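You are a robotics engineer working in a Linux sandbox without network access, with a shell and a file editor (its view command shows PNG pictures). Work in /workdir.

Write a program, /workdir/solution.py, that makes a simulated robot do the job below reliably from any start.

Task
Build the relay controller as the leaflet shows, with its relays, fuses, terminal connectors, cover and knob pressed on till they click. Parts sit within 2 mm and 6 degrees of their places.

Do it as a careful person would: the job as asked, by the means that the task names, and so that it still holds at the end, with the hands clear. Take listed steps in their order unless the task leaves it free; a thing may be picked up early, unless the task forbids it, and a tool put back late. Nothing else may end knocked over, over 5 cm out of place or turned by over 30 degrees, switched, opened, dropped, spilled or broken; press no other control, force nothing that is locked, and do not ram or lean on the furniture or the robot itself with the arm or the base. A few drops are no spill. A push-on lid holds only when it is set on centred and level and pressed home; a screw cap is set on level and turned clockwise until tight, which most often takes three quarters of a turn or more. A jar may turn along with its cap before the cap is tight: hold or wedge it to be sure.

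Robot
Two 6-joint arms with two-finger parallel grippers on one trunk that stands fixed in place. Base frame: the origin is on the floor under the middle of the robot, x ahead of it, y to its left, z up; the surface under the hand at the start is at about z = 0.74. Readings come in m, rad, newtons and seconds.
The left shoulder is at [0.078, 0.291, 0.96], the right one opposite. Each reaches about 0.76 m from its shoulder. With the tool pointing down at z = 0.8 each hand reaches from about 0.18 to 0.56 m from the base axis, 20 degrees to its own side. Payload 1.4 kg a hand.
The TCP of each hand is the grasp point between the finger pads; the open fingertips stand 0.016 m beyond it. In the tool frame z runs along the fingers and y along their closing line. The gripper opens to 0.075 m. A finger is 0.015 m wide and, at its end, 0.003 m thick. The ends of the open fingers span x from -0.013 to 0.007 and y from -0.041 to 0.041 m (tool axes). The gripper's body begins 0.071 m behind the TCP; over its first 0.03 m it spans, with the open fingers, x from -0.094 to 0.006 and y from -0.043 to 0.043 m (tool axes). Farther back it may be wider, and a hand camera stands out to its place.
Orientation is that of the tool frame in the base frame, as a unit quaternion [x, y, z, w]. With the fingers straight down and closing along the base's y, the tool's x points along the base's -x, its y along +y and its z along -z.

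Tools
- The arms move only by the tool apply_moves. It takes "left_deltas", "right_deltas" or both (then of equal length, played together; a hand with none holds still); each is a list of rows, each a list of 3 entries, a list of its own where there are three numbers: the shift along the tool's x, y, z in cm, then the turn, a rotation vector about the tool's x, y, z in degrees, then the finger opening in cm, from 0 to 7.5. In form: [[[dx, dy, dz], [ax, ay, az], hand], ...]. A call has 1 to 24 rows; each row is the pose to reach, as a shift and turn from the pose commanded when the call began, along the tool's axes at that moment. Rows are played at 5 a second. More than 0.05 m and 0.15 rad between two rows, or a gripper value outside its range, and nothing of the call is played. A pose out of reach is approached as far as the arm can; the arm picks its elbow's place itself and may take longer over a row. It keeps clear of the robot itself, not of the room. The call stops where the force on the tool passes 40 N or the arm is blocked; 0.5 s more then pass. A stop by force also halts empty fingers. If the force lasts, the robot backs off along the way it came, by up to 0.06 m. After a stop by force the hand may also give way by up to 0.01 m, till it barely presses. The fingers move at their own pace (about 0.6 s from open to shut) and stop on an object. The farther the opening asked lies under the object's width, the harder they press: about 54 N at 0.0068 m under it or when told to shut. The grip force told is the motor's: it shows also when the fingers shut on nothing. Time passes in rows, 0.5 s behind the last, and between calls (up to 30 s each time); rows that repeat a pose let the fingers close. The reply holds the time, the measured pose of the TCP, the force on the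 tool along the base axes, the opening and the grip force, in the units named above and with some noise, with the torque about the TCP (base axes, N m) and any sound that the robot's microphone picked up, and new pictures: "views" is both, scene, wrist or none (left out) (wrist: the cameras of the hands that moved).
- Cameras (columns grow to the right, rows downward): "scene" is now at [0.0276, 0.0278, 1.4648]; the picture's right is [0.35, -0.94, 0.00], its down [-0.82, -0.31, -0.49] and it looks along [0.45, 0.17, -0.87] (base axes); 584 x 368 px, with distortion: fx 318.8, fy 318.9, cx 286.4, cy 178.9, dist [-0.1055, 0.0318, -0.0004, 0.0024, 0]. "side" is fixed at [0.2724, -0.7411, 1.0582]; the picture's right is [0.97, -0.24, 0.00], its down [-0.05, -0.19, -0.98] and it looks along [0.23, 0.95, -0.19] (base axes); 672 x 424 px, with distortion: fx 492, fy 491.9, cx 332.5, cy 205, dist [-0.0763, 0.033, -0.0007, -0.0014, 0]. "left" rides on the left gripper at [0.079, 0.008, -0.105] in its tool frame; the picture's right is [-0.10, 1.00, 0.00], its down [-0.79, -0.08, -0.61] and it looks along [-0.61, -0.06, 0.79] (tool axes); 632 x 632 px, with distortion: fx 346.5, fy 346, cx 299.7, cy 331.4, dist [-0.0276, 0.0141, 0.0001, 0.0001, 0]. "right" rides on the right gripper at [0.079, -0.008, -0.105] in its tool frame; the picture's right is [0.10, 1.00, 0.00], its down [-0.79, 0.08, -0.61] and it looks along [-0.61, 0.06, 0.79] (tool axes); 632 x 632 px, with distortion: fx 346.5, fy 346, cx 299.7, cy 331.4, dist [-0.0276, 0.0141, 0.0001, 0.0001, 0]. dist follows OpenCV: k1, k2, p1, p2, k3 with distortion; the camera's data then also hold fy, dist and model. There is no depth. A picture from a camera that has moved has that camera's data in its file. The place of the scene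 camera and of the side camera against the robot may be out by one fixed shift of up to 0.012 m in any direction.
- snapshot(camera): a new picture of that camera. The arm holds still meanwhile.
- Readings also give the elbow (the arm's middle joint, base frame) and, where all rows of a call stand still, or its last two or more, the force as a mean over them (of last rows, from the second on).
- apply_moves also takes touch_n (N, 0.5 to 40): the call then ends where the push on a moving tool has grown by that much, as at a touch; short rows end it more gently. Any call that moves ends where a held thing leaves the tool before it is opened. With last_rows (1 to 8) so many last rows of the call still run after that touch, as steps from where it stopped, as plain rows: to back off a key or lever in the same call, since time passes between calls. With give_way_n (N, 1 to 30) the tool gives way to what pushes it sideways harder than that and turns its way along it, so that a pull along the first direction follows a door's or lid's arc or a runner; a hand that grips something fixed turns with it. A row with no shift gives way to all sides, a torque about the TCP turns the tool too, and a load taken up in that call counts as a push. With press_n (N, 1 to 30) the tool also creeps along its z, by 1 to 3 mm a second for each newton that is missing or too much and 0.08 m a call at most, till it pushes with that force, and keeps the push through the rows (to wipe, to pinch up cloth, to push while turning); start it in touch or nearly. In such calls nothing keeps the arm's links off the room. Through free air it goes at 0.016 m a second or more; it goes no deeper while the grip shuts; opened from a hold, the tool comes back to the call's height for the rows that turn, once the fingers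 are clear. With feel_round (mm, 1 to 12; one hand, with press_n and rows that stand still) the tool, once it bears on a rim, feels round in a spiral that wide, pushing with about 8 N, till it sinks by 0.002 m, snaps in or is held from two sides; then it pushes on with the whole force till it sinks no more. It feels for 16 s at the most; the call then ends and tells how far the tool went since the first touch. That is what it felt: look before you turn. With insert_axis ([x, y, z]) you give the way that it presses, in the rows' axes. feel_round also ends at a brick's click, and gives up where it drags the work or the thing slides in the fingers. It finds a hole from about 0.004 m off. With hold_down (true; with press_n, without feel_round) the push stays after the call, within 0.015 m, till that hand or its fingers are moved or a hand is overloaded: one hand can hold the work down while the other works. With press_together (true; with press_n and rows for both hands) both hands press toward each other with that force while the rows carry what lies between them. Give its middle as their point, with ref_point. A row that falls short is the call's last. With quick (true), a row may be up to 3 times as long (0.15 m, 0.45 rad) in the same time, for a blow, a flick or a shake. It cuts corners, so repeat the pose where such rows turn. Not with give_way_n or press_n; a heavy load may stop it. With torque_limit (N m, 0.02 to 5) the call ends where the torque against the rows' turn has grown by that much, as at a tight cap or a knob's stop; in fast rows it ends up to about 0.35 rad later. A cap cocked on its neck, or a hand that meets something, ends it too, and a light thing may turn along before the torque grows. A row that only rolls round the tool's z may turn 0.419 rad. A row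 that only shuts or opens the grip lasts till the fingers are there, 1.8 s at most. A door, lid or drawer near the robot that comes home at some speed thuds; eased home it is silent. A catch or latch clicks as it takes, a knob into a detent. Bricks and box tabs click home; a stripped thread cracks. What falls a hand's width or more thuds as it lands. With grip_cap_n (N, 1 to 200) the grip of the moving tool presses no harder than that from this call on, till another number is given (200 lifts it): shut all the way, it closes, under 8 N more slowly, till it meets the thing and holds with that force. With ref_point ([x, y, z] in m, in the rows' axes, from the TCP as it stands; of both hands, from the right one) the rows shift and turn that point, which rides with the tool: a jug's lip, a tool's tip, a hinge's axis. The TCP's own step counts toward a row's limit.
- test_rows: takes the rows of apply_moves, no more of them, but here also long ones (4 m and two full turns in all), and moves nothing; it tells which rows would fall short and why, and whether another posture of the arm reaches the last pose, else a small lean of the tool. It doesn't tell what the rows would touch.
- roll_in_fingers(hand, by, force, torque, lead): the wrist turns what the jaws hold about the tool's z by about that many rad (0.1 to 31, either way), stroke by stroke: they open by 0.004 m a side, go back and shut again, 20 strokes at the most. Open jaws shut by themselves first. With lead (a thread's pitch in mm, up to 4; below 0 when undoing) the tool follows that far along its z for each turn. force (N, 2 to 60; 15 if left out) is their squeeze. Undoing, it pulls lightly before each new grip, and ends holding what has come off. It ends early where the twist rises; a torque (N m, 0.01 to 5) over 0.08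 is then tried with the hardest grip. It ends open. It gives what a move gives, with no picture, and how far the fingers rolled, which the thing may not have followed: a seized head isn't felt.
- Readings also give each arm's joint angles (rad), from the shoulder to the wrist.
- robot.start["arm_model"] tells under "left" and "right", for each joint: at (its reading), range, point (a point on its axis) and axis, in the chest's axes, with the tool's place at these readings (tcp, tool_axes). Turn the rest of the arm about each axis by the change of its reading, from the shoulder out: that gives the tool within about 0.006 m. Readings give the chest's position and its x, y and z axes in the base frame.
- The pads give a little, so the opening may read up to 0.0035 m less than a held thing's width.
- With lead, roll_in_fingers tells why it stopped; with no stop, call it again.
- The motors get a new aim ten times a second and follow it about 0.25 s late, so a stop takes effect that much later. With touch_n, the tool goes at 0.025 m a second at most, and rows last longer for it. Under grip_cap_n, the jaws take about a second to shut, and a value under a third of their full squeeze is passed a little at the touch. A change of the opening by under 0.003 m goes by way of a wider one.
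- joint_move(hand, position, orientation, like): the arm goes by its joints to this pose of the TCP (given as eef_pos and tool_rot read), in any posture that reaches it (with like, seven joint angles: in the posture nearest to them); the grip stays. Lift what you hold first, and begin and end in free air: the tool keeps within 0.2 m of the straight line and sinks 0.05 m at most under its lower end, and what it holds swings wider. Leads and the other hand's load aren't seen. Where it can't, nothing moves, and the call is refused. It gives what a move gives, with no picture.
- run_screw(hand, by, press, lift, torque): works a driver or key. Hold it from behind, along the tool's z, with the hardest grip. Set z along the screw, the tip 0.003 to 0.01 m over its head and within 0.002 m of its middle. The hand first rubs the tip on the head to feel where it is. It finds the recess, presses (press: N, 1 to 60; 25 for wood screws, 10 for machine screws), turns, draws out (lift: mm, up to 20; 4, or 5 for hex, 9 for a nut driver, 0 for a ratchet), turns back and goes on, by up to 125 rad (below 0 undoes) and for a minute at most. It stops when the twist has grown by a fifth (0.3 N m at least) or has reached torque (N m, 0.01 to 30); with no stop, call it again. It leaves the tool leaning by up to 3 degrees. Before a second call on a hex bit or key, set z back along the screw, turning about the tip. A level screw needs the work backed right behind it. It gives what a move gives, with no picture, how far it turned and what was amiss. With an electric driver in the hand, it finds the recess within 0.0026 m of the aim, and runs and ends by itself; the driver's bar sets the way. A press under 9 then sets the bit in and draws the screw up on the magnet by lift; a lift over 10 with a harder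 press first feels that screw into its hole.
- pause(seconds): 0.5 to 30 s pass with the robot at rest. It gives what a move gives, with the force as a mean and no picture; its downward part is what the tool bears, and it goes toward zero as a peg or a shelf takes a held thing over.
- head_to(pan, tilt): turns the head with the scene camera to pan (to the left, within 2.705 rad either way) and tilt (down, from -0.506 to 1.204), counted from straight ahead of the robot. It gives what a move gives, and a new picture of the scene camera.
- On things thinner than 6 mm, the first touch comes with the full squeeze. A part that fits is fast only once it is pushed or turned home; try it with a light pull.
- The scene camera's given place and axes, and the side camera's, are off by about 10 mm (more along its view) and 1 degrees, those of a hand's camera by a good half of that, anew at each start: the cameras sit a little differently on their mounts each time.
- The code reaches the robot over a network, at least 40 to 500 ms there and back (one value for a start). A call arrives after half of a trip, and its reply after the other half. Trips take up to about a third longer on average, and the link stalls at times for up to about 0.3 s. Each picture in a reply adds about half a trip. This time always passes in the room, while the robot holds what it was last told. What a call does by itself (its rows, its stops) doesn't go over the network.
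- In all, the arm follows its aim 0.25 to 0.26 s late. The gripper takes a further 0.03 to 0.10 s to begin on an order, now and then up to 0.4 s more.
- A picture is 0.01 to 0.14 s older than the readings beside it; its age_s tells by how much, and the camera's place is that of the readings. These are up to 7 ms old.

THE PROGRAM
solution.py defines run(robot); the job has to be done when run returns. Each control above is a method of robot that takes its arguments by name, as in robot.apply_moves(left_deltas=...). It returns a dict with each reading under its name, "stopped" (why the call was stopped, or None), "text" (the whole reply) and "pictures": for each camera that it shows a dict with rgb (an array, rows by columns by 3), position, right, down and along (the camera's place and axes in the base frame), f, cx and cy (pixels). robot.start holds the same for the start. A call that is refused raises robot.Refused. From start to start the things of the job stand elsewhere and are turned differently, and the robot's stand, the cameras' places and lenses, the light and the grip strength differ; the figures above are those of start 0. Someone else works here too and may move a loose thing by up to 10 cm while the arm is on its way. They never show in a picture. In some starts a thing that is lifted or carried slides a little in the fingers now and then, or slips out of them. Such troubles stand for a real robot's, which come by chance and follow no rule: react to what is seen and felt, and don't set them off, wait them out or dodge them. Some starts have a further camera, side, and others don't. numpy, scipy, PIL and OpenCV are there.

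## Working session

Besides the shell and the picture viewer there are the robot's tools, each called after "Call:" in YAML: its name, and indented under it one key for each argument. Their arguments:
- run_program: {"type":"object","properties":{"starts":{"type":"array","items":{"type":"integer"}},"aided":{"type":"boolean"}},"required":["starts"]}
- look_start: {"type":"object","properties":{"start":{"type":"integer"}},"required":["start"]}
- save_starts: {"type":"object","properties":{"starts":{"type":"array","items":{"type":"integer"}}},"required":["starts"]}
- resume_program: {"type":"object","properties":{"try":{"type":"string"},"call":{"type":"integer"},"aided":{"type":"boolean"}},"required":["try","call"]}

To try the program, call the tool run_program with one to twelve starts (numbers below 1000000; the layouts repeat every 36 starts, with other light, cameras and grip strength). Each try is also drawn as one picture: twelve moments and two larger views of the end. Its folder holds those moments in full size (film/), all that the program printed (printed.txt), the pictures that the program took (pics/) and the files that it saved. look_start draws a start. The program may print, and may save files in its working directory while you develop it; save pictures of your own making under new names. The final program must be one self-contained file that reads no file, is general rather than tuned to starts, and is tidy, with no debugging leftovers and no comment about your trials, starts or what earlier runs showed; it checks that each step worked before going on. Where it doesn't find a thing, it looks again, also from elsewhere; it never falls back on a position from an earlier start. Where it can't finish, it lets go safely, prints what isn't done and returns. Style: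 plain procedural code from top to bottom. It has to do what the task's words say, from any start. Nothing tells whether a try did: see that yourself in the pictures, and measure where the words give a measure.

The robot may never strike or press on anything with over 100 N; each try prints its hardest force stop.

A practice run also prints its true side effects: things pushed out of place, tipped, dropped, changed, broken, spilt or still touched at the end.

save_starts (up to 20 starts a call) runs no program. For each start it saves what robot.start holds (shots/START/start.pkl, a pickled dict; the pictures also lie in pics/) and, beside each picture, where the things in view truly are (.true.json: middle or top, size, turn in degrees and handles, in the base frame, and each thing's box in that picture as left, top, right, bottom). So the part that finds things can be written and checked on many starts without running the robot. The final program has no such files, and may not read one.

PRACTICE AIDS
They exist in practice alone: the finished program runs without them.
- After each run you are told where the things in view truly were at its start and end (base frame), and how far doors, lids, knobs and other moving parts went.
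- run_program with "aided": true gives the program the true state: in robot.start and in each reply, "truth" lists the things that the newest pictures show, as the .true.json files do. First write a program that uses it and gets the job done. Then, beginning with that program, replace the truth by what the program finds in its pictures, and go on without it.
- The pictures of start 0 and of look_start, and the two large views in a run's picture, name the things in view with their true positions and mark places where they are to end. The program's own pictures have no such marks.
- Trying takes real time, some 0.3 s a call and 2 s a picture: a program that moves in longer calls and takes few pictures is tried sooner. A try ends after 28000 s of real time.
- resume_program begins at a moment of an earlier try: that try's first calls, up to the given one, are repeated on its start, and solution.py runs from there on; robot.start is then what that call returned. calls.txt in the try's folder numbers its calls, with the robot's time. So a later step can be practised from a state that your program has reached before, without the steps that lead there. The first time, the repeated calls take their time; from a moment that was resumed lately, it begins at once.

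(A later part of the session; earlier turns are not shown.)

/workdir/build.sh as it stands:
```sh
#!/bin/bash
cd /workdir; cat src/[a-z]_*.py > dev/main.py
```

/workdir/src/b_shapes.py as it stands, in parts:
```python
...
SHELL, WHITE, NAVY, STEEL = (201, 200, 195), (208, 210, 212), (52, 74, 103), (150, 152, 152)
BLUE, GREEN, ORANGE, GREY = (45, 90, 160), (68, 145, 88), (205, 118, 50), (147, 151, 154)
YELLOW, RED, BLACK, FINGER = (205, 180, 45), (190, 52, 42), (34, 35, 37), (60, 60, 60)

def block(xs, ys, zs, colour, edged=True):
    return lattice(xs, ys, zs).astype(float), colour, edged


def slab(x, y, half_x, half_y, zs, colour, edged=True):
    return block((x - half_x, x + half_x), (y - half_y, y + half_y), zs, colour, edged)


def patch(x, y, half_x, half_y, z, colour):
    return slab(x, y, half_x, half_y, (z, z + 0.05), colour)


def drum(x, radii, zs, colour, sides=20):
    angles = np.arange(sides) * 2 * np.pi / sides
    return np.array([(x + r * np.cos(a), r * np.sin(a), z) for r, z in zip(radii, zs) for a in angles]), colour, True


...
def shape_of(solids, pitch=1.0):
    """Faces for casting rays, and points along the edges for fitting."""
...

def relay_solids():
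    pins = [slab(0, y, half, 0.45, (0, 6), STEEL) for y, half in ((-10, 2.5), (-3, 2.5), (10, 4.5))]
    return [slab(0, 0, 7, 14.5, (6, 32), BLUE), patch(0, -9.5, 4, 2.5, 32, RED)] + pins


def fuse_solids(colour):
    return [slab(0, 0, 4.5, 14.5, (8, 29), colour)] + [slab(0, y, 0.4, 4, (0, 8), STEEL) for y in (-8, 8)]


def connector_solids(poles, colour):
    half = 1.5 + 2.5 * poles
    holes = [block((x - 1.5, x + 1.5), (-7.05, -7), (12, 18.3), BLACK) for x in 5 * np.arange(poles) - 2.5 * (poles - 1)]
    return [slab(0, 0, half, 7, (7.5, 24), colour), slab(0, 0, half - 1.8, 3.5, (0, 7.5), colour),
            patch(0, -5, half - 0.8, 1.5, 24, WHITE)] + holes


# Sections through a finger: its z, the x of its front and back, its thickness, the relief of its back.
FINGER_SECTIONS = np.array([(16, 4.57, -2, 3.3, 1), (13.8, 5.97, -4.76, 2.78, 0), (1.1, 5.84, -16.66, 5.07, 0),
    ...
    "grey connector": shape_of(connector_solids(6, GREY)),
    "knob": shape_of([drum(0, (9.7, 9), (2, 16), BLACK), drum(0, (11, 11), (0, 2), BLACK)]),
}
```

```bash
cd /workdir; cat src/c_vision.py
```

```text
# ---------------------------------------------------------------- pictures

def tint(rgb):
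    """Colours as red-green, yellow-blue and a lightly weighted brightness."""
    r, g, b = np.moveaxis(np.log(np.maximum(rgb, 0) + 25.0), -1, 0)
    return np.stack([r - g, (r + g) / 2 - b, 0.15 * (r + g + b)], -1).astype(np.float32)


def lit(paint, normal):
    """A paint's colour on a face: upright faces are darker and lack the sheen of those that look up."""
    upward = np.maximum(np.asarray(normal)[..., 2:], -0.2)
    return np.maximum(np.array(paint) - 22 * (1 - upward), 5) * (0.56 + 0.44 * upward)


def likeness(tints, expected, width):
    return np.exp(-0.5 * (((tints - expected) / width) ** 2).sum(-1))


def table_likeness(tints):
    return likeness(tints, tint(TABLE), np.float32([0.06, 0.09, 0.4]))


def balanced(rgb):
    """The picture with its colours scaled so that the table has its usual brown; burnt-out parts stay white."""
    rgb = rgb.astype(np.float32)
    pixels = rgb[::4, ::4].reshape(-1, 3) + 1
    warm, yellow = np.log(pixels[:, 0] / pixels[:, 1]), np.log(pixels[:, 1] / pixels[:, 2])
    brown = (warm > 0.08) & (warm < 0.36) & (yellow > 0.02) & (yellow < 0.42) & (pixels[:, 0] > 40)
    image = rgb * (TABLE / np.median(pixels[brown], 0)).astype(np.float32) if brown.sum() > 200 else rgb
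    burnt = np.clip((rgb.min(-1, keepdims=True) - 215) / 25, 0, 1)
    return image + burnt * (image.max(-1, keepdims=True) - image)


def camera_pose(picture):
    axes = np.array([picture["right"], picture["down"], picture["along"]]).T
    return frame(Rotation.from_matrix(axes).as_matrix(), np.array(picture["position"]) * 1000)


def view_of(picture, pose):
    image = balanced(picture["rgb"])
    return dict(image=image, tint=tint(image), pose=pose, size=np.array(image.shape[1::-1]), dist=picture["dist"],
                focal=np.array([picture["f"], picture["fy"]]), centre=np.array([picture["cx"], picture["cy"]]))


def lens(view, points):
    """The pixels of points given in the camera's frame."""
    depth = np.maximum(points[..., 2], 1e-3)
    x, y = np.clip(points[..., 0] / depth, -2, 2), np.clip(points[..., 1] / depth, -2, 2)
    k1, k2, p1, p2, k3 = view["dist"]
    r = x * x + y * y
    gain = 1 + r * (k1 + r * (k2 + r * k3))
    bent = np.stack([x * gain + 2 * p1 * x * y + p2 * (r + 2 * x * x),
                     y * gain + 2 * p2 * x * y + p1 * (r + 2 * y * y)], -1)
    return bent * view["focal"] + view["centre"]


def project(view, points):
    return lens(view, carry(inv(view["pose"]), points))


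def rays(view, pixels):
    """The directions through pixels, in the camera's frame and one unit deep."""
    directions = np.zeros(np.shape(pixels)[:-1] + (3,)) + UP
    for _ in range(6):
        directions[..., :2] += (pixels - lens(view, directions)) / view["focal"]
    return directions


def ground(view, pixels, z):
    """Where the rays through pixels come down to a height."""
    eye, directions = view["pose"][:3, 3], rays(view, pixels) @ view["pose"][:3, :3].T
    return eye + directions * (z - eye[2]) / np.minimum(directions[..., 2:], -1e-3)


def within(view, pixels, border=0):
    return ((pixels >= border) & (pixels <= view["size"] - 1 - border)).all(-1)


def sample(image, pixels):
    count, shape = int(np.prod(pixels.shape[:-1])), pixels.shape[:-1] + image.shape[2:]
    flat = np.zeros((count + 1024 - count % 1024, 2), np.float32)
    flat[:count] = pixels.reshape(-1, 2)
    values = cv2.remap(image, flat.reshape(-1, 1024, 2), None, cv2.INTER_LINEAR, borderMode=cv2.BORDER_REPLICATE)
    return values.reshape((-1,) + image.shape[2:])[:count].reshape(shape)


def render(eye, bodies, directions):
    """Depth, paint, normal and index of the first of the (shape, pose) bodies that each ray meets."""
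    count = len(directions)
    depth, colour, normal, owner = np.full(count, 1e6), np.tile(TABLE, (count, 1)), np.tile(UP, (count, 1)), np.full(count, -1)
    for index, (shape, pose) in enumerate(bodies):
        T = inv(eye) @ pose
        for (corners, paint, _), planes in zip(shape["solids"], shape["faces"]):
            corners = carry(T, corners)
            if corners[:, 2].max() < 1:
                continue
            near = np.arange(count)
            if corners[:, 2].min() > 1:
                flat = corners[:, :2] / corners[:, 2:]
                low, high = flat.min(0), flat.max(0)
                near = np.nonzero((directions[:, 0] > low[0]) & (directions[:, 0] < high[0])
                                  & (directions[:, 1] > low[1]) & (directions[:, 1] < high[1]))[0]
            if not len(near):
                continue
            normals = planes[:, :3] @ T[:3, :3].T
            facing = directions[near] @ normals.T
            crossing = (normals @ T[:3, 3] - planes[:, 3]) / (facing + 1e-12)
            entries = np.where(facing < 0, crossing, -1e9)
            entry = entries.max(1)
            hit = (entry < np.where(facing < 0, 1e9, crossing).min(1)) & (entry > 0) & (entry < depth[near])
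            near, face = near[hit], entries[hit].argmax(1)
            depth[near], colour[near], owner[near] = entry[hit], paint, index
            normal[near] = normals[face] @ eye[:3, :3].T
    return depth, colour, normal, owner


def expected_edges(view, shape, pose, others, creases=True):
    """The edge points of a body that should show: index, pixel, normal and the colour step across."""
    T = inv(view["pose"]) @ pose
    points = carry(T, shape["points"])
    pixels = lens(view, points)
    index = np.nonzero((points[:, 2] > 20) & within(view, pixels, 6))[0]
    points, pixels = points[index], pixels[index]
    along = lens(view, points + 0.1 * shape["directions"][index] @ T[:3, :3].T) - pixels
    crosswise = norm(along, axis=1) * 10 * points[:, 2] / view["focal"][0] > 0.3
    normals = unit(along)[:, ::-1] * (-1, 1)
    probes = np.vstack([points / points[:, 2:], rays(view, pixels + 0.8 * normals), rays(view, pixels - 0.8 * normals)])
    depth, paint, facing, owner = (np.array(np.split(part, 3))
                                  for part in render(view["pose"], [(shape, pose)] + list(others), probes))
    steps = lit(paint[1], facing[1]) - lit(paint[2], facing[2])
    shown = crosswise & (depth[0] > points[:, 2] - 0.15) & (owner[1:] == 0).any(0) & (norm(steps, axis=1) > 12)
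    shown &= creases | (norm(paint[1] - paint[2], axis=1) > 12)
    return index[shown], pixels[shown], normals[shown], steps[shown]


def telling(steps):
    """The direction in colour along which to seek each step; small changes of brightness may be shadow."""
    bright = steps.mean(1, keepdims=True)
    return unit(steps - 0.6 * bright - 0.35 * np.clip(bright, -40, 40))


def find_edges(view, pixels, normals, steps, reach):
    """The nearby place of each expected edge in the picture, and how far it is to be trusted."""
    offsets = np.arange(-reach - 1, reach + 1.01, 0.5)
    lines = pixels[:, None] + offsets[None, :, None] * normals[:, None]
    sideways = (normals[:, ::-1] * (1, -1))[:, None]
    profile = sum(sample(view["image"], lines + k * sideways) for k in (-1.2, 0, 1.2)) / 3
    hue = telling(steps)
    slope = np.einsum("nsc,nc->ns", profile[:, 3:] - profile[:, :-3], hue)
    offsets = (offsets[3:] + offsets[:-3]) / 2
    wanted = 0.45 * (steps * hue).sum(1)
    peak = np.pad((slope[:, 1:-1] >= slope[:, 2:]) & (slope[:, 1:-1] > slope[:, :-2]), ((0, 0), (1, 1)))
    merit = peak * np.minimum(slope, wanted[:, None] + 0.2 * slope) * np.exp(-0.5 * (offsets / (0.8 * reach)) ** 2)
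    i, j = np.arange(len(pixels)), merit.argmax(1).clip(1, len(offsets) - 2)
    before, top, after = slope[i, j - 1], slope[i, j], slope[i, j + 1]
    offset = offsets[j] + 0.5 * np.clip(0.5 * (before - after) / np.minimum(before - 2 * top + after, -1e-6), -1, 1)
    trust = (peak[i, j] & (top > np.maximum(2.5, 0.2 * wanted))) * np.minimum(top / 15, 1)
    return pixels + offset[:, None] * normals, trust


def slack(pose, normal, slide, spin, lift, tilt):
    """How firmly a body is expected to keep to a plane, as an information matrix in its own axes."""
    across = np.outer(pose[:3, :3].T @ normal, pose[:3, :3].T @ normal)
    along, zero = np.eye(3) - across, np.zeros((3, 3))
    return np.block([[along / slide ** 2 + across / lift ** 2, zero], [zero, across / spin ** 2 + along / tilt ** 2]])


def image_slopes(view, T, points, directions):
    """How far body points move along picture directions as the body shifts and turns in its own axes."""
    seen = carry(T, points)
    pull = np.c_[directions, -(directions * seen[:, :2]).sum(1) / seen[:, 2]] @ T[:3, :3] * view["focal"][0] / seen[:, 2:]
    return np.c_[pull, np.radians(np.cross(points, pull))]


def fit(view, shape, pose, firmness, others=(), reaches=(4, 2.5, 2), expected=None):
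    """Moves a body till its edges lie on those in the picture; share tells how many of them do."""
    expected, to_camera = pose if expected is None else expected, inv(view["pose"])
    for reach in reaches:
        index, pixels, normals, steps = expected_edges(view, shape, pose, others, reach < 3.5)
        if len(index) < 8:
            return dict(pose=pose, share=0.0, found=0, missed=0, weight=np.zeros((6, 6)))
        found, trust = find_edges(view, pixels, normals, steps, reach)
        for scale in np.geomspace(reach, max(0.5, reach / 5), 5):
            misses = ((found - lens(view, carry(to_camera @ pose, shape["points"][index]))) * normals).sum(1)
            slopes = image_slopes(view, to_camera @ pose, shape["points"][index], normals)
            weighted = slopes.T * trust / (1 + (misses / scale) ** 2) ** 2
            weight = weighted @ slopes
            pose = pose @ twist(np.linalg.solve(weight + firmness, weighted @ misses - firmness @ untwist(inv(expected) @ pose)))
    good = (trust > 0) & (np.abs(misses) < 1)
    shares = eigh((slopes.T * good) @ slopes + firmness / 2, slopes.T @ slopes + firmness, eigvals_only=True)
    return dict(pose=pose, share=(good.mean() + shares[0]) / 2, found=good.sum(), missed=(~good).sum(), weight=weight)


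def blend(view, shape, pose, firmness, others=(), blurs=(7, 3.5)):
    """Moves a body till its blurred colours lie on those in the picture: coarse, but from far off."""
    expected, to_camera = pose, inv(view["pose"])
    for blur in blurs:
        corners = project(view, carry(pose, shape["corners"]))
        low, high = np.maximum(corners.min(0) - 3 * blur, 0), np.minimum(corners.max(0) + 3 * blur, view["size"] - 1)
        if (high - low).min() < 4 * blur:
            break
        grid = np.stack(np.meshgrid(*(np.arange(a, b, blur / 1.3) for a, b in zip(low, high))), -1)
        directions = rays(view, grid.reshape(-1, 2))
        depth, paint, normal, owner = render(view["pose"], [(shape, pose)] + list(others), directions)
        wanted, cover, depth, hidden = (cv2.GaussianBlur(layer.astype(np.float32).reshape(grid.shape[:2] + (-1,)), (0, 0), 1.3).reshape(len(owner), -1)
                                        for layer in (tint(lit(paint, normal)), owner == 0, depth * (owner == 0), owner > 0))
        used = (cover[:, 0] > 0.02) & (hidden[:, 0] < 0.05)
        points = carry(inv(to_camera @ pose), (directions * depth)[used] / cover[used])
        image = cv2.GaussianBlur(view["tint"], (0, 0), blur)
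        gradients = [cv2.Sobel(image, -1, *order, scale=1 / 8) for order in ((1, 0), (0, 1))]
        for _ in range(7 * used.any()):
            pixels = lens(view, carry(to_camera @ pose, points))
            misses = (wanted[used] - sample(image, pixels)) * (1, 1, 0.5)
            trust = np.repeat(150 * within(view, pixels) / (1 + (misses ** 2).sum(1) / 0.04), 3)
            steep = np.stack([sample(gradient, pixels) * (1, 1, 0.5) for gradient in gradients], -1)
            slopes = image_slopes(view, to_camera @ pose, np.repeat(points, 3, axis=0), steep.reshape(-1, 2))
            weighted = slopes.T * trust
            pose = pose @ twist(np.linalg.solve(weighted @ slopes + firmness,
                                                weighted @ misses.ravel() - firmness @ untwist(inv(expected) @ pose)))
    return pose


def best_distinct(scores, pixels, apart, keep):
    """Indices of the best scoring poses whose points differ in the picture."""
    chosen, scores = [], scores.copy()
    for _ in range(keep):
        chosen.append(scores.argmax())
        scores[np.abs(pixels - pixels[chosen[-1]]).max((1, 2)) < apart] = -np.inf
    return chosen


def by_edges(view, shape, pose, trials, others=(), keep=3):
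    """The trial poses, all near a pose, under which the body's edges meet the strongest contrast."""
    index, _, normals, steps = expected_edges(view, shape, pose, others)
    if len(index) < 8:
        return [pose]
    some = np.unique(np.linspace(0, len(index) - 1, 160).astype(int))
    normals, steps = normals[some], steps[some]
    pixels = lens(view, carry(inv(view["pose"]) @ trials, shape["points"][index[some]]))
    image = cv2.GaussianBlur(view["image"], (0, 0), 1.2)
    hue = telling(steps)
    contrast = ((sample(image, pixels + 3 * normals) - sample(image, pixels - 3 * normals)) * hue).sum(-1)
    scores = np.clip(contrast / np.maximum((steps * hue).sum(1), 20), -0.3, 0.7).mean(1)
    return trials[best_distinct(scores, pixels, 6, keep)]


def top_colours(shape):
    """Points on and around a body as it looks from above, their tints, and which are table."""
    low, high = shape["low"] - 12, shape["high"] + 12
    step = np.sqrt(np.prod((high - low)[:2]) / 500)
    spots = lattice(np.arange(low[0] + step / 2, high[0], step), np.arange(low[1] + step / 2, high[1], step))
    eye = shift(0, 0, 5000) @ DOWN
    directions = np.c_[spots * (-1, 1) / 5000, np.ones(len(spots))]
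    depth, colour, _, owner = render(eye, [(shape, np.eye(4))], directions)
    return carry(eye, directions * np.where(owner < 0, 5000 - shape["low"][2], depth)[:, None]), tint(colour), owner < 0


def by_colours(view, shape, trials, keep=3, blur=1.5):
    """The trial poses under which an upright body's colours agree best with the picture."""
    points, tints, on_table = top_colours(shape)
    image, scores = cv2.GaussianBlur(np.dstack([view["tint"], table_likeness(view["tint"])]), (0, 0), blur), []
    for batch in np.array_split(trials, 1 + len(trials) // 2000):
        pixels = lens(view, carry(inv(view["pose"]) @ batch, points))
        seen = sample(image, pixels)
        merit = np.where(on_table, seen[..., 3] - 0.7, likeness(seen[..., :3], tints, np.float32(0.2)) + 0.2 - 1.5 * seen[..., 3])
        scores.append((merit * within(view, pixels)).mean(1))
    ends = carry(trials, [shape["low"], shape["high"]])
    return trials[best_distinct(np.concatenate(scores), ends, 10, keep)]
```

```bash
cd /workdir; cat src/d_motion.py src/e_calib.py src/f_parts.py
```

```text
# ---------------------------------------------------------------- moving

def reading(hand):
    reply = link["reply"]
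    return frame(Rotation.from_quat(reply[hand + "_tool_rot"]).as_matrix(), np.array(reply[hand + "_eef_pos"]) * 1000)


def corrected(hand, read):
    return forward(hand, inverse(hand, read) + arms[hand]["offset"])


def tool(hand):
    """Where the tool truly is, as far as the calibration tells."""
    return corrected(hand, reading(hand))


def opening(hand):
    return link["reply"][hand + "_finger_gap"] * 1000


def heard(word):
    return word in str(link["reply"].get("sound", "")).lower()


def play(hand, path, gap=None, **options):
    """Plays tool poses as rows; true if they all ran."""
    arm = arms[hand]
    arm["gap"] = arm["gap"] if gap is None else float(np.clip(gap, 0, 75))
    origin, aims = reading(hand), forward(hand, inverse(hand, np.array(path)) - arm["offset"])
    for first in range(0, len(aims), 24):
        steps = [untwist(inv(origin) @ aim) for aim in aims[first:first + 24]]
        rows = [[(step[:3] / 10).tolist(), step[3:].tolist(), arm["gap"] / 10] for step in steps]
        link["reply"] = link["robot"].apply_moves(**{hand + "_deltas": rows}, **options)
        if link["reply"]["stopped"] or any("out of reach" in key for key in link["reply"]):
            return False
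        origin = aims[first:first + 24][-1]
    return True


def straight(start, end, step=40.0):
    """Poses along a straight line, without its start."""
    way = untwist(inv(start) @ end)
    count = int(max(norm(way[:3]) / step, norm(way[3:]) / 7.5)) + 1
    return [start @ twist(way * (k + 1) / count) for k in range(count)]


def sweep(hand, start, end):
    """Poses along an even motion of the joints that never dips, without its start."""
    first, last = inverse(hand, start), inverse(hand, end)
    for count in range(1, 200):
        share = np.linspace(0, 1, count + 1)
        path = forward(hand, first + share[:, None] * (last - first))
        path[:, 2, 3] = np.maximum(path[:, 2, 3], start[2, 3] + share * (end[2, 3] - start[2, 3]))
        steps = inv(path[:-1]) @ path[1:]
        if norm(steps[:, :3, 3], axis=1).max() < 44 and np.trace(steps, axis1=1, axis2=2).min() > 2 + 2 * np.cos(0.135):
            return list(path[1:])


def move(hand, goal, gap=None, step=40.0, **options):
    return play(hand, straight(tool(hand), goal, step) + [goal], gap, **options)


def settle(hand, goal, tolerance=0.7):
    """Moves to a pose, and again for what the soft joints fell short."""
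    for _ in range(5):
        miss = untwist(inv(tool(hand)) @ goal)
        if norm(miss[:3]) < tolerance and norm(miss[3:]) < max(0.7, tolerance / 2):
            break
        move(hand, goal)


def set_fingers(hand, gap, **options):
    play(hand, [tool(hand)] * 4, gap, **options)


def look(hand):
    """A picture from a hand's camera, with the fingers as they stand in it."""
    arm, picture = arms[hand], link["robot"].snapshot(camera=hand)["pictures"][hand]
    read = camera_pose(picture) @ inv(arm["stated eye"])
    view = view_of(picture, corrected(hand, read) @ arm["eye"])
    view.update(hand=hand, joints=inverse(hand, read), tool=corrected(hand, read))
    view["fingers"] = (shape_of(finger_solids(opening(hand))), view["tool"])
    return view


def find_fingers(hand):
    """Calibrates the place of a hand's camera by its open fingers."""
    view = look(hand)
    shape, pose = view["fingers"]
    trials = pose @ shift(*lattice(spread(18, 1.5), spread(14, 1.5), spread(22, 4)).T)
    firmness = np.diag(1 / np.array([6, 6, 8, 0.5, 0.5, 0.5]) ** 2)
    best = max((fit(view, shape, trial, firmness, expected=pose) for trial in by_edges(view, shape, pose, trials)),
               key=lambda result: result["share"])
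    if best["share"] > 0.55:
        arms[hand]["eye"] = arms[hand]["finger eye"] = inv(best["pose"]) @ view["pose"]
        arms[hand]["finger weight"] = best["weight"]
    return best["share"] > 0.55


def begin(robot):
    link.update(robot=robot, reply=robot.start)
    things.clear()
    for hand in SIDE:
        eye = inv(reading(hand)) @ camera_pose(robot.start["pictures"][hand])
        arms[hand] = {"offset": np.zeros(6), "stated eye": eye, "eye": eye, "gap": 75.0, "load": None}


# ---------------------------------------------------------------- calibrating the arms

def lying_flat(kind, x, y, yaw):
    return shift(x, y, TABLE_Z - SHAPES[kind]["low"][2]) @ turn(Z, yaw)


def viewpoint(hand, target, aims, distance):
    """Tool poses with these orientations from which the hand's camera has a target ahead of the fingers."""
    offset = carry(arms[hand]["eye"], [distance * unit(np.array([0, -0.38, 1]))])[0]
    poses = aims.copy()
    poses[..., :3, 3] = target - aims[..., :3, :3] @ offset
    return poses


def sight(view, thing, reach, loose=False):
    """Finds a large thing within reach of where it was."""
    shape, pose = thing["shape"], thing["pose"]
    firmness, others = slack(pose, UP, 30, 15, *((15, 3) if loose else (4, 1))), [view["fingers"]]
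    offsets = lattice(spread(reach, 7), spread(reach, 7), spread(min(reach / 3, 42), 7))
    results = []
    for trial in by_colours(view, shape, pose @ shift(offsets[:, 0], offsets[:, 1], 0) @ turn(Z, offsets[:, 2]), blur=5):
        results.append(fit(view, shape, blend(view, shape, trial, firmness, others), firmness, others, (6, 4, 2.5, 2)))
        if results[-1]["share"] > 0.6:
            break
    return max(results, key=lambda result: result["share"])


def solve_calibration(sightings):
    """Joint offsets, camera mounts and landmark places that agree best with all sightings."""
    marks = list({id(s["thing"]): s["thing"] for s in sightings}.values())
    which = [[mark is s["thing"] for mark in marks].index(True) for s in sightings]
    noise = np.diag(np.array([1, 1, 1, 0.25, 0.25, 0.25]) ** 2)
    scales = [np.linalg.cholesky(inv(inv(s["weight"] + 1e-4 * np.eye(6)) + noise)).T for s in sightings]
    mounts = np.diag(1 / np.array([6, 6, 8, 0.4, 0.4, 0.4]) ** 2)
    fingers = {hand: np.linalg.cholesky(arms[hand]["finger weight"] + 1e-6 * np.eye(6)).T for hand in SIDE}

    def unpack(v):
        offsets = {hand: v[12 * i:12 * i + 6] for i, hand in enumerate(SIDE)}
        eyes = {hand: arms[hand]["stated eye"] @ twist(v[12 * i + 6:12 * i + 12]) for i, hand in enumerate(SIDE)}
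        return offsets, eyes, [lying_flat(mark["kind"], *place) for mark, place in zip(marks, v[24:].reshape(-1, 3))]

    def misfits(v):
        offsets, eyes, places = unpack(v)
        errors = []
        for s, index, scale in zip(sightings, which, scales):
            error = scale @ untwist(inv(forward(s["hand"], s["joints"] + offsets[s["hand"]]) @ eyes[s["hand"]] @ s["seen"]) @ places[index])
            errors.append(error / (1 + error @ error / 12) ** 0.4)
        for i, hand in enumerate(SIDE):
            errors += [offsets[hand] / (1, 1.5, 1.5, 2, 2, 3), np.sqrt(mounts) @ v[12 * i + 6:12 * i + 12],
                       fingers[hand] @ untwist(arms[hand]["finger eye"] @ inv(eyes[hand]))]
        return np.concatenate(errors)

    first = [np.r_[arms[hand]["offset"], untwist(inv(arms[hand]["stated eye"]) @ arms[hand]["eye"])] for hand in SIDE]
    first += [np.r_[mark["pose"][:2, 3], heading(mark["pose"][:2, 0])] for mark in marks]
    result = least_squares(misfits, np.concatenate(first), max_nfev=25)
    offsets, eyes, places = unpack(result.x)
    for hand in SIDE:
        arms[hand].update(offset=offsets[hand], eye=eyes[hand])
    for mark, place in zip(marks, places):
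        mark["pose"] = place
    return norm(result.fun[:6 * len(sightings)].reshape(-1, 6), axis=1)


# ---------------------------------------------------------------- finding small parts

PAINTS = {"relay": BLUE, "yellow fuse": YELLOW, "red fuse": RED, "green connector": GREEN,
          "orange connector": ORANGE, "grey connector": GREY, "knob": BLACK}
RESTS = np.array([np.eye(4), turn(Y, 90), turn(Y, -90), turn(X, 90), turn(X, -90), turn(X, 180)])


def sort_colours(tints):
    """For each tint the index of the part in PAINTS that it may belong to, or -1 for the table."""
    samples = [(index, tint(colour)) for index, paint in enumerate(np.array(list(PAINTS.values())))
               for colour in (0.6 * lit(paint, 0 * UP), 1.1 * lit(paint, 0 * UP), 0.8 * paint, 1.25 * paint - 20, paint + 45)]
    samples += [(-1, tint(TABLE * gain)) for gain in (0.3, 0.45, 0.7, 1.1)]
    labels, centres = map(np.array, zip(*samples))
    return labels[((centres ** 2).sum(1) - 2 * tints @ centres.T).argmin(-1)]


def resting(shape, attitude, middle, floor):
    """The pose of a part in some attitude, with its main solid's middle over a point and its foot on a floor."""
    x, y, _ = middle - carry(attitude, [shape["solids"][0][0].mean(0)])[0]
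    return shift(x, y, floor - carry(attitude, shape["corners"])[:, 2].min()) @ attitude


def middle_of(thing):
    return carry(thing["pose"], [thing["shape"]["solids"][0][0].mean(0)])[0]


def outline(view, solids, pose, origin, size):
    """The picture of solids as a mask, within a window."""
    mask = np.zeros(tuple(size[::-1]), np.uint8)
    for corners, _, _ in solids:
        pixels = (project(view, carry(pose, corners)) - origin) * 8
        cv2.fillConvexPoly(mask, cv2.convexHull(pixels.astype(np.int32)), 1, shift=3)
    return mask


def agreement(view, shape, pose, others, pixels):
    """How well the colours at some pixels agree with a body, each of whose faces may be lit in its own way."""
    _, paint, normal, owner = render(view["pose"], [(shape, pose)] + list(others), rays(view, pixels))
    seen, wanted, main = sample(view["tint"], pixels), tint(lit(paint, normal)), (paint == shape["solids"][0][1]).all(1)
    merit = np.where(owner < 0, table_likeness(seen), likeness(seen, wanted, 0.3) * (1 - table_likeness(seen)))
    faces = np.where(owner == 0, np.round(normal @ pose[:3, :3]) @ (1, 3, 9), np.nan)
    for face in np.unique(faces[main & (owner == 0)]):
        on = faces == face
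        lighting = np.clip(np.median((seen - wanted)[on & main], 0), -0.45, 0.45)
        close = likeness(seen[on], wanted[on] + np.where(main[on, None], 1, (0, 0, 1)) * lighting,
                         np.where(main[on, None], (0.17, 0.17, 0.08), (0.4, 0.4, 0.15)))
        merit[on] = close * (1 - table_likeness(seen[on]))
    return merit.mean()


def identify(view, kind, mask, pixel, floor, others):
    """The pose of a part that lies near a pixel, from a mask of its colour."""
    shape = SHAPES[kind]
    painted = [solid for solid in shape["solids"] if solid[1] == PAINTS[kind]]
    spot = ground(view, pixel, floor + 12)
    half = int(26 * view["focal"][0] / norm(spot - view["pose"][:3, 3])) + 3
    size, origin = np.array([2 * half + 1] * 2), np.round(pixel).astype(int) - half
    evidence = cv2.getRectSubPix(mask.astype(np.float32) - 0.5, (3 * half + 1 | 1,) * 2, tuple(map(float, origin + half)))
    guesses = []
    for rest in RESTS:
        for quarter in range(0, 360, 360 if kind == "knob" and abs(rest[2, 2]) > 0.5 else 90):
            tried = []
            for yaw in range(quarter, quarter + 90, 15):
                pose = resting(shape, turn(Z, yaw) @ rest, spot, floor)
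                scores = cv2.matchTemplate(evidence, outline(view, painted, pose, origin, size).astype(np.float32), cv2.TM_CCORR)
                moved = np.array(cv2.minMaxLoc(scores)[3]) - (len(scores) - 1) / 2
                tried.append((scores.max(), shift(*(ground(view, pixel + moved, floor + 12) - spot)) @ pose))
            guesses.append(max(tried, key=lambda guess: guess[0]))
    guesses.sort(key=lambda guess: -guess[0])
    pixels = origin + lattice(*[np.arange(0, 2 * half, half / 22)] * 2)
    results = []
    for score, pose in guesses[:14]:
        if score >= 0.7 * guesses[0][0] or not results:
            result = fit(view, shape, pose, slack(pose, UP, 8, 12, 2.5, 2), others, (5, 3, 2))
            result["merit"] = ((result["found"] - result["missed"] / 2) / 300 + 0.1 * pose[2, 2]
                               + 12 * agreement(view, shape, result["pose"], others, pixels))
            results.append(result)
    return sorted(results, key=lambda result: -result["merit"])
```

```bash
cd /workdir; cat dev/dbg.py; cat solution.py; cat tools/bench2.py; tail -5 runs/011_start24/calls.txt
```

```text
import sys,pickle,time; sys.path[:0]=['/workdir/dev','/workdir/tools']
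import main as M
from main import *
np.set_printoptions(precision=1,suppress=True,linewidth=200)
KIND={'grey controller housing':'housing','green controller board':'board','grey controller cover':'cover','white parts tray':'tray','blue plug-in relay':'relay','yellow blade fuse':'yellow fuse','red blade fuse':'red fuse','green terminal connector':'green connector','orange terminal connector':'orange connector','grey terminal connector':'grey connector','black knob':'knob'}
def from_truth(tr):
    out=[]
    for t in [t for t in tr if t['name'] in KIND]:
        k=KIND[t['name']];c=np.array(t['centre'])*1000
        out.append(dict(kind=k,shape=SHAPES[k],pose=lying_flat(k,c[0],c[1],t['yaw']),tilt=t['tilt'],centre=c))
    return out
def first(kind): return [t for t in things if t['kind']==kind][0]
def brief(h='left'):
    r=link['reply'];skip=('pictures','text','truth','chest','head','joint','elbow','eef_pos','tool_rot','right' if h=='left' else 'left')
    return {k.replace(h+'_',''):v for k,v in r.items() if not any(s in k for s in skip) and v is not None}
def draw(view,bodies,s=2,box=None,pad=15,others=()):
    im=np.clip(view['image'],0,255).astype(np.uint8)[:,:,::-1]
    if box is None:
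        uv=project(view,carry(bodies[0][1],bodies[0][0]['corners']));box=np.r_[np.clip(uv.min(0)-pad,0,view['size']-20),np.clip(uv.max(0)+pad,20,view['size'])].astype(int)
    lo=np.array(box[:2]);im=cv2.resize(im[box[1]:box[3],box[0]:box[2]],None,fx=s,fy=s,interpolation=cv2.INTER_CUBIC)
    for i,(sh,T) in enumerate(bodies):
        for p in expected_edges(view,sh,T,list(bodies[:i])+list(bodies[i+1:])+list(others))[1]:
            cv2.circle(im,tuple((((p-lo+.5)*s-.5)*8).astype(int)),6,[(0,255,255),(255,0,255),(255,255,0)][i%3],-1,cv2.LINE_AA,3)
    return im
def sheet(ims,n,size=None):
    if size: 
        o=[]
        for im in ims:
            k=min(size[0]/im.shape[1],size[1]/im.shape[0]);a=cv2.resize(im,None,fx=k,fy=k,interpolation=cv2.INTER_AREA)[:size[1],:size[0]]
            b=np.zeros((size[1],size[0],3),np.uint8);b[:a.shape[0],:a.shape[1]]=a;o.append(b)
        ims=o
    while len(ims)%n: ims=ims+[np.zeros_like(ims[0])]
    return np.vstack([np.hstack(ims[i:i+n]) for i in range(0,len(ims),n)])
def hop(h,T,z=860):
    A=tool(h)
    if A[2,3]<z-5: move(h,shift(0,0,z-A[2,3])@A)
    B=shift(0,0,max(0,z-T[2,3]))@T
    ok=play(h,sweep(h,tool(h),B)+[B])
    if not ok: print('hop short',brief(h))
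    settle(h,B,3)
def quick_calib(h,kinds):
    S=[]
    for i,(roll,pitch,lean) in enumerate([(0,0,0),(-90,0,0),(-90,-25,0),(90,0,0),(90,25,0),(0,25,0),(45,0,15),(-45,10,-15)]):
        t=first(kinds[i%len(kinds)]);c=t['pose'][:3,3]
        T=viewpoint(h,c,pointing(heading(c-shoulder(h))+roll,pitch,lean),270)
        if leeway(h,T)<4: continue
        hop(h,T,800);v=look(h);r=sight(v,t,40 if len(S)<3 else 15,True)
        print(t['kind'],round(r['share'],2),untwist(inv(t['pose'])@r['pose']))
        if r['share']>0.55:
            S.append(dict(hand=h,joints=v['joints'],seen=inv(v['pose'])@r['pose'],weight=r['weight'],thing=t));e=solve_calibration(S)
    print(e,arms[h]['offset'],untwist(inv(arms[h]['stated eye'])@arms[h]['eye']))
def save_state(name): pickle.dump((arms,things),open(f'/workdir/state_{name}.pkl','wb'))
def load_state(robot,name):
    a,t=pickle.load(open(f'/workdir/state_{name}.pkl','rb'));link.update(robot=robot,reply=robot.pause(seconds=0.5));arms.update(a);things[:]=t
import json,glob
def load_pic(path):
    p=json.load(open(path[:-4]+'.json'));p['rgb']=cv2.imread(path)[:,:,::-1].copy();return p
def load_view(path,gap=75):
    p=load_pic(path);h=path[:-4].split('_')[-1]
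    class R:
        def snapshot(camera): return dict(pictures={camera:p})
    link.update(robot=R,reply={h+'_finger_gap':gap/1000});return look(h)
def offline_state(name):
    a,t=pickle.load(open(f'/workdir/state_{name}.pkl','rb'));arms.update(a);things[:]=t
def refine_model(make,p,data,free,pitch=2.0,rounds=4,sig=1.0):
    """data: list of [view,pose,others,firmness]"""
    p=dict(p);p0=dict(p)
    for it in range(rounds):
        B=shape_of(make(p),pitch);dP=[]
        for k in free:
            for e in(1e-4,-1e-4):
                q=shape_of(make({**p,k:p[k]+e}),pitch)['points']
                if q.shape==B['points'].shape and abs(q-B['points']).max()<1e-2: dP.append((q-B['points'])/e);break
            else: dP.append(B['points']*0)
        H=np.eye(len(free))/sig**2;g=np.array([p0[k]-p[k] for k in free])/sig**2;st=[]
        for d in data:
            r=fit(d[0],B,d[1],d[3],d[2],(3,2));d[1]=r['pose'];st.append(r['share'])
            i,px,n,steps=expected_edges(d[0],B,d[1],d[2]);f,tr=find_edges(d[0],px,n,steps,2.5);res=((f-px)*n).sum(1);w=4*tr/(1+(res/.9)**2)**2
            J=image_slopes(d[0],inv(d[0]['pose'])@d[1],B['points'][i],n);K=np.stack([(J[:,:3]*x[i]).sum(1) for x in dP],1)
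            Hi=inv((J.T*w)@J+d[3]);JK=(J.T*w)@K
            H+=(K.T*w)@K-JK.T@Hi@JK;g+=(K.T*w)@res-JK.T@Hi@((J.T*w)@res)
        for k,x in zip(free,np.linalg.solve(H,g)): p[k]+=x
    print((np.sort(st)*100).astype(int));print(', '.join(f'{k}={p[k]:.2f}±{s:.2f}' for k,s in zip(free,np.sqrt(np.diag(inv(H))))))
    return p
def refind(h,t,reach=15,roll=0,d=260):
    c=t['pose'][:3,3];hop(h,viewpoint(h,c,pointing(heading(c-shoulder(h))+roll),d),820)
    v=look(h);r=sight(v,t,reach);print('  refind',t['kind'],round(r['share'],2),untwist(inv(t['pose'])@r['pose']));t['pose']=r['pose'];return v
def level(t,z=None):
    P=t['pose'];t['pose']=shift(P[0,3],P[1,3],P[2,3] if z is None else z)@turn(Z,heading(P[:2,0]))
_ls=load_state
def load_state(robot,name):
    _ls(robot,name)
    for t in things: t['shape']=SHAPES[t['kind']]
import sys; sys.path.insert(0,'/workdir/dev')
from dbg import *
def run(robot):
    load_state(robot,'b');h='left'
    H=first('housing');B=first('board');level(H,740);refind(h,H);level(H)
    site=lying_flat('housing',410,250,90)
    G=max([shift(0,0,4.5+16)@pointing(f) for f in(0,180)],key=lambda G:min(leeway(h,H['pose']@G),leeway(h,site@G)))
    T=H['pose']@G;hop(h,T,820);set_fingers(h,46);settle(h,shift(0,0,20)@T,1.5);settle(h,T,1);set_fingers(h,0);print(brief())
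    hop(h,site@G,815);settle(h,shift(0,0,10)@site@G,1.5);settle(h,site@G,1.5);print(brief());set_fingers(h,46)
    H['pose']=site;refind(h,H);level(H)
    refind(h,B);level(B)
    G=max([shift(-10,0,2.5+16)@pointing(f) for f in(0,180)],key=lambda G:min(leeway(h,B['pose']@G),leeway(h,H['pose']@G)))
    T=B['pose']@G;hop(h,T,840);set_fingers(h,46);settle(h,shift(0,0,20)@T,1.5)
    v=look(h);r=sight(v,B,5);print(r['share'],untwist(inv(B['pose'])@r['pose']));B['pose']=r['pose'];T=B['pose']@G
    settle(h,T,1);set_fingers(h,0);print(brief())
    seat=shift(0,0,10.5);hop(h,H['pose']@seat@G,830);print(brief())
    for z in(30,12):
        settle(h,shift(0,0,z)@H['pose']@seat@G,1)
        v=look(h);B['pose']=v['tool']@inv(G);r=sight(v,B,5);print('in hand',r['share'],untwist(inv(B['pose'])@r['pose']));G=inv(r['pose'])@v['tool']
        q=fit(v,H['shape'],H['pose'],slack(H['pose'],UP,4,2,2,1),[v['fingers'],(B['shape'],r['pose'])],(8,5,3,2));print('housing',q['share'],q['count'],untwist(inv(H['pose'])@q['pose']))
        if q['share']>.5: H['pose']=q['pose']
    T=H['pose']@seat@G;settle(h,shift(0,0,9)@T,.7)
    for z in(6,4,2,0,-2,-4):
        move(h,shift(0,0,z)@T);print(z,untwist(inv(H['pose']@seat)@tool(h)@inv(G)),brief())
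    set_fingers(h,46);B['pose']=H['pose']@seat;v=refind(h,B);q=fit(v,H['shape'],H['pose'],slack(H['pose'],UP,4,2,2,1),[v['fingers'],(B['shape'],B['pose'])],(8,5,3,2));print(q['share'],untwist(inv(q['pose'])@B['pose']))
    H['pose']=q['pose'];save_state('c')
import sys; sys.path.insert(0,'/workdir/dev')
from dbg import *
import lay,os
def small_views(run):
    f=f'/workdir/runs/{run}/small.pkl'
    L=pickle.load(open(f'/workdir/runs/{run}/log.pkl','rb'));s=int(run.split('start')[1])
    st=pickle.load(open(f"/workdir/shots/{s}/start.pkl",'rb'))
    class R: start=st;snapshot=lambda camera:st
    begin(R);[find_fingers(h) for h in SIDE];things[:]=from_truth(lay.things(s));S=[]
    def vw(e):
        R.snapshot=lambda camera:dict(pictures={'left':e['pic']});return look('left')
    if os.path.exists(f): arms.update(pickle.load(open(f,'rb')))
    else:
        for e in L:
            k=KIND[e['tag'][0]]
            if k in('board','housing'):
                v=vw(e);r=sight(v,first(k),40,True)
                if r['share']>.6: S.append(dict(hand='left',joints=v['joints'],seen=inv(v['pose'])@r['pose'],weight=r['weight'],thing=first(k)))
        print(solve_calibration(S));pickle.dump(arms,open(f,'wb'))
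    for e in L:
        k=KIND[e['tag'][0]]
        if k in PAINTS:
            v=vw(e);yield v,min([t for t in things if t['kind']==k],key=lambda t:norm(t['centre']-v['tool'][:3,3]))
if __name__=='__main__':
  ims=[]
  for run in sys.argv[1:]:
    for v,t in small_views(run):
        t0=time.time();k=t['kind'];lab=sort_colours(v['tint']);m=(lab==list(PAINTS).index(k))
        m&=outline(v,v['fingers'][0]['solids'],v['tool'],np.zeros(2),v['size'])==0
        n,l,st,c=cv2.connectedComponentsWithStats(cv2.morphologyEx(m.astype(np.uint8),cv2.MORPH_OPEN,np.ones((3,3))))
        u=project(v,[t['centre']])[0];i=min([i for i in range(1,n) if st[i,4]>250],key=lambda i:norm(c[i]-u),default=0)
        if norm(c[i]-u)>45 or not i: print('no blob',run,k,u);continue
        R=identify(v,k,m,c[i],740,[v['fingers']]);r=R[0];P=r['pose']
        sym=lambda A,B:min(norm(untwist(inv(A)@B@turn(Z,a))[3:]) for a in((0,180) if 'fuse' in k else range(0,360,10) if k=='knob' else (0,)))
        alt=[q for q in R if sym(q['pose'],P)>20]
        d=(heading(P[:2,0])-heading(t['pose'][:2,0])+180)%360-180
        txt=f"{r['share']:.2f} m{r['merit']-alt[0]['merit'] if alt else 9:.2f} t{slant(P[:3,2],UP):.0f}/{t['tilt']} y{d:.0f} z{carry(P,t['shape']['corners'])[:,2].min()-740:.1f}"
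        im=cv2.resize(draw(v,[(t['shape'],P)],4,pad=8),(210,210),interpolation=cv2.INTER_AREA);cv2.putText(im,txt,(1,12),0,.4,(255,255,255));ims.append(im)
  print(time.time()-t0);cv2.imwrite('/workdir/v.png',sheet(ims,9))
172 254.3 s apply_moves
173 256.1 s apply_moves
174 257.4 s apply_moves
175 260.6 s apply_moves
176 260.8 s snapshot
```

View /workdir/start0/pics/000_scene.png

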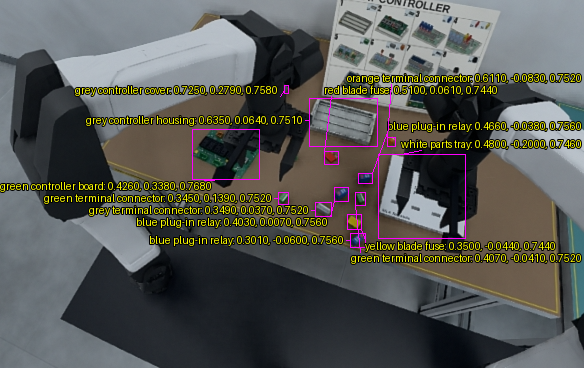

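View /workdir/lay_a.png

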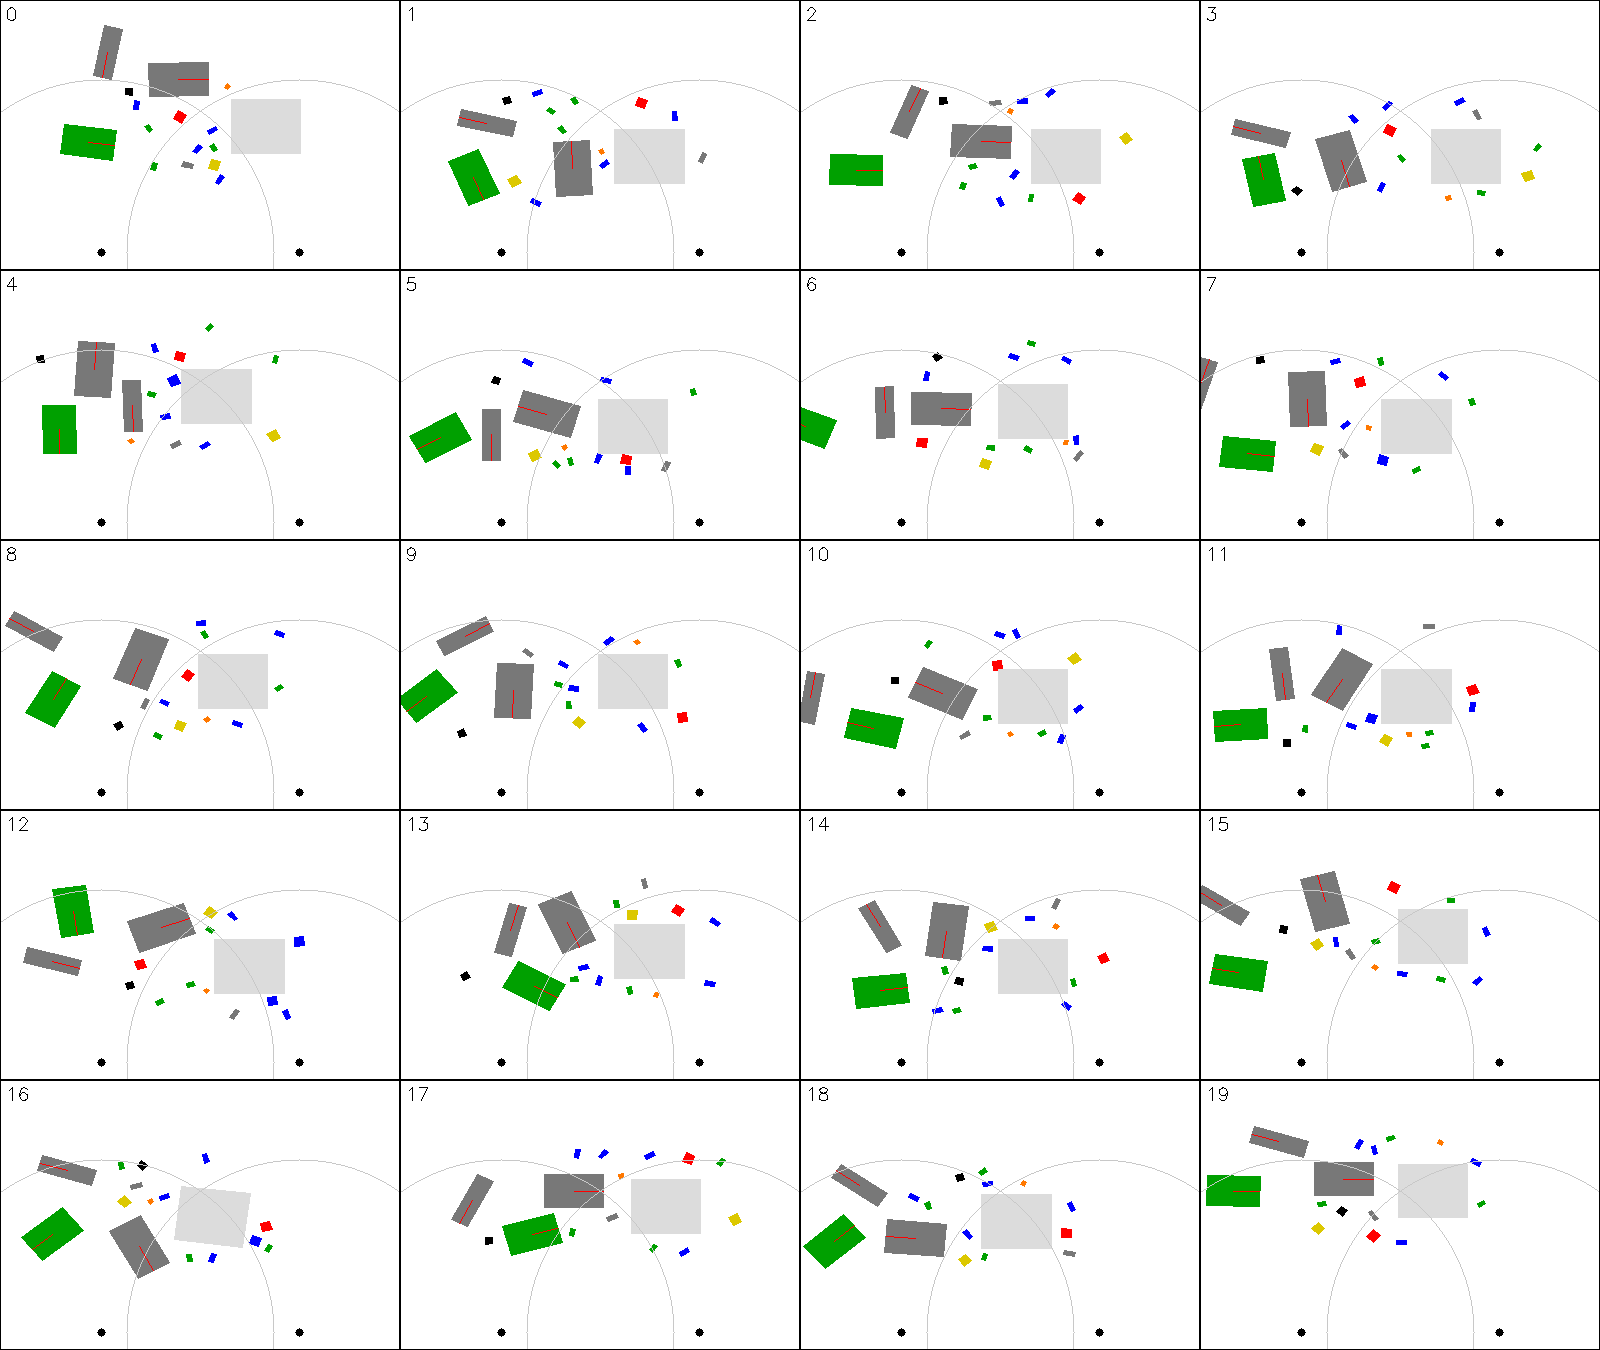

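```bash
cd /workdir; python3 - <<'E'
import re
s=open('src/b_shapes.py').read()
old=s[s.index('def relay_solids'):s.index('# Sections through a finger')]
new='''def relay_solids():
    pins = [slab(0, y, half, 0.6, (0, 6), STEEL) for y, half in ((-10, 2.3), (-3, 2.3), (10, 4.4))]
    return [slab(0, 0, 7, 14.5, (6, 32), BLUE), patch(0, -9.55, 4, 2.55, 32.2, RED)] + pins


def fuse_solids(colour):
    return [slab(0, 0, 4, 14.5, (8, 29), colour)] + [slab(0, y, 0.4, 4.1, (0, 8), STEEL) for y in (-8, 8)]


def connector_solids(poles, colour):
    half = 1.5 + 2.52 * poles
    holes = [block((x - 1.5, x + 1.5), (-7.05, -7), (12.5, 18.5), BLACK) for x in 5.1 * (np.arange(poles) - (poles - 1) / 2)]
    return [slab(0, 0, half, 7, (7, 24), colour), slab(0, 0, half - 1.45, 4, (0, 7), colour),
            patch(0, -4.7, half - 1.1, 1.5, 24.2, WHITE)] + holes


'''
s=s.replace(old,new)
s=s.replace('''shape_of([drum(0, (9.7, 9), (2, 16), BLACK), drum(0, (11, 11), (0, 2), BLACK)])''','''shape_of([drum(0, (11.2, 9.8), (0, 16), BLACK)])''')
s=s.replace('''BLUE, GREEN, ORANGE, GREY = (45, 90, 160), (68, 145, 88), (205, 118, 50), (147, 151, 154)
YELLOW, RED, BLACK, FINGER = (205, 180, 45), (190, 52, 42), (34, 35, 37), (60, 60, 60)''','''BLUE, GREEN, ORANGE, GREY = (50, 98, 178), (76, 153, 98), (215, 123, 50), (158, 162, 168)
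YELLOW, RED, BLACK, FINGER = (222, 196, 36), (204, 52, 38), (34, 35, 37), (60, 60, 60)''')
open('src/b_shapes.py','w').write(s)
E
./build.sh; export OMP_NUM_THREADS=1 OPENBLAS_NUM_THREADS=1; time python3 tools/bench2.py 006_start7 005_start24
```

```text
no blob 006_start7 green connector [301.1 249.6]
no blob 005_start24 knob [294.8 253.4]
no blob 005_start24 knob [301.4 207.2]
no blob 005_start24 knob [296.4 105.9]
0.028809070587158203
real	0m22.048s
user	0m20.244s
sys	0m1.332s
```

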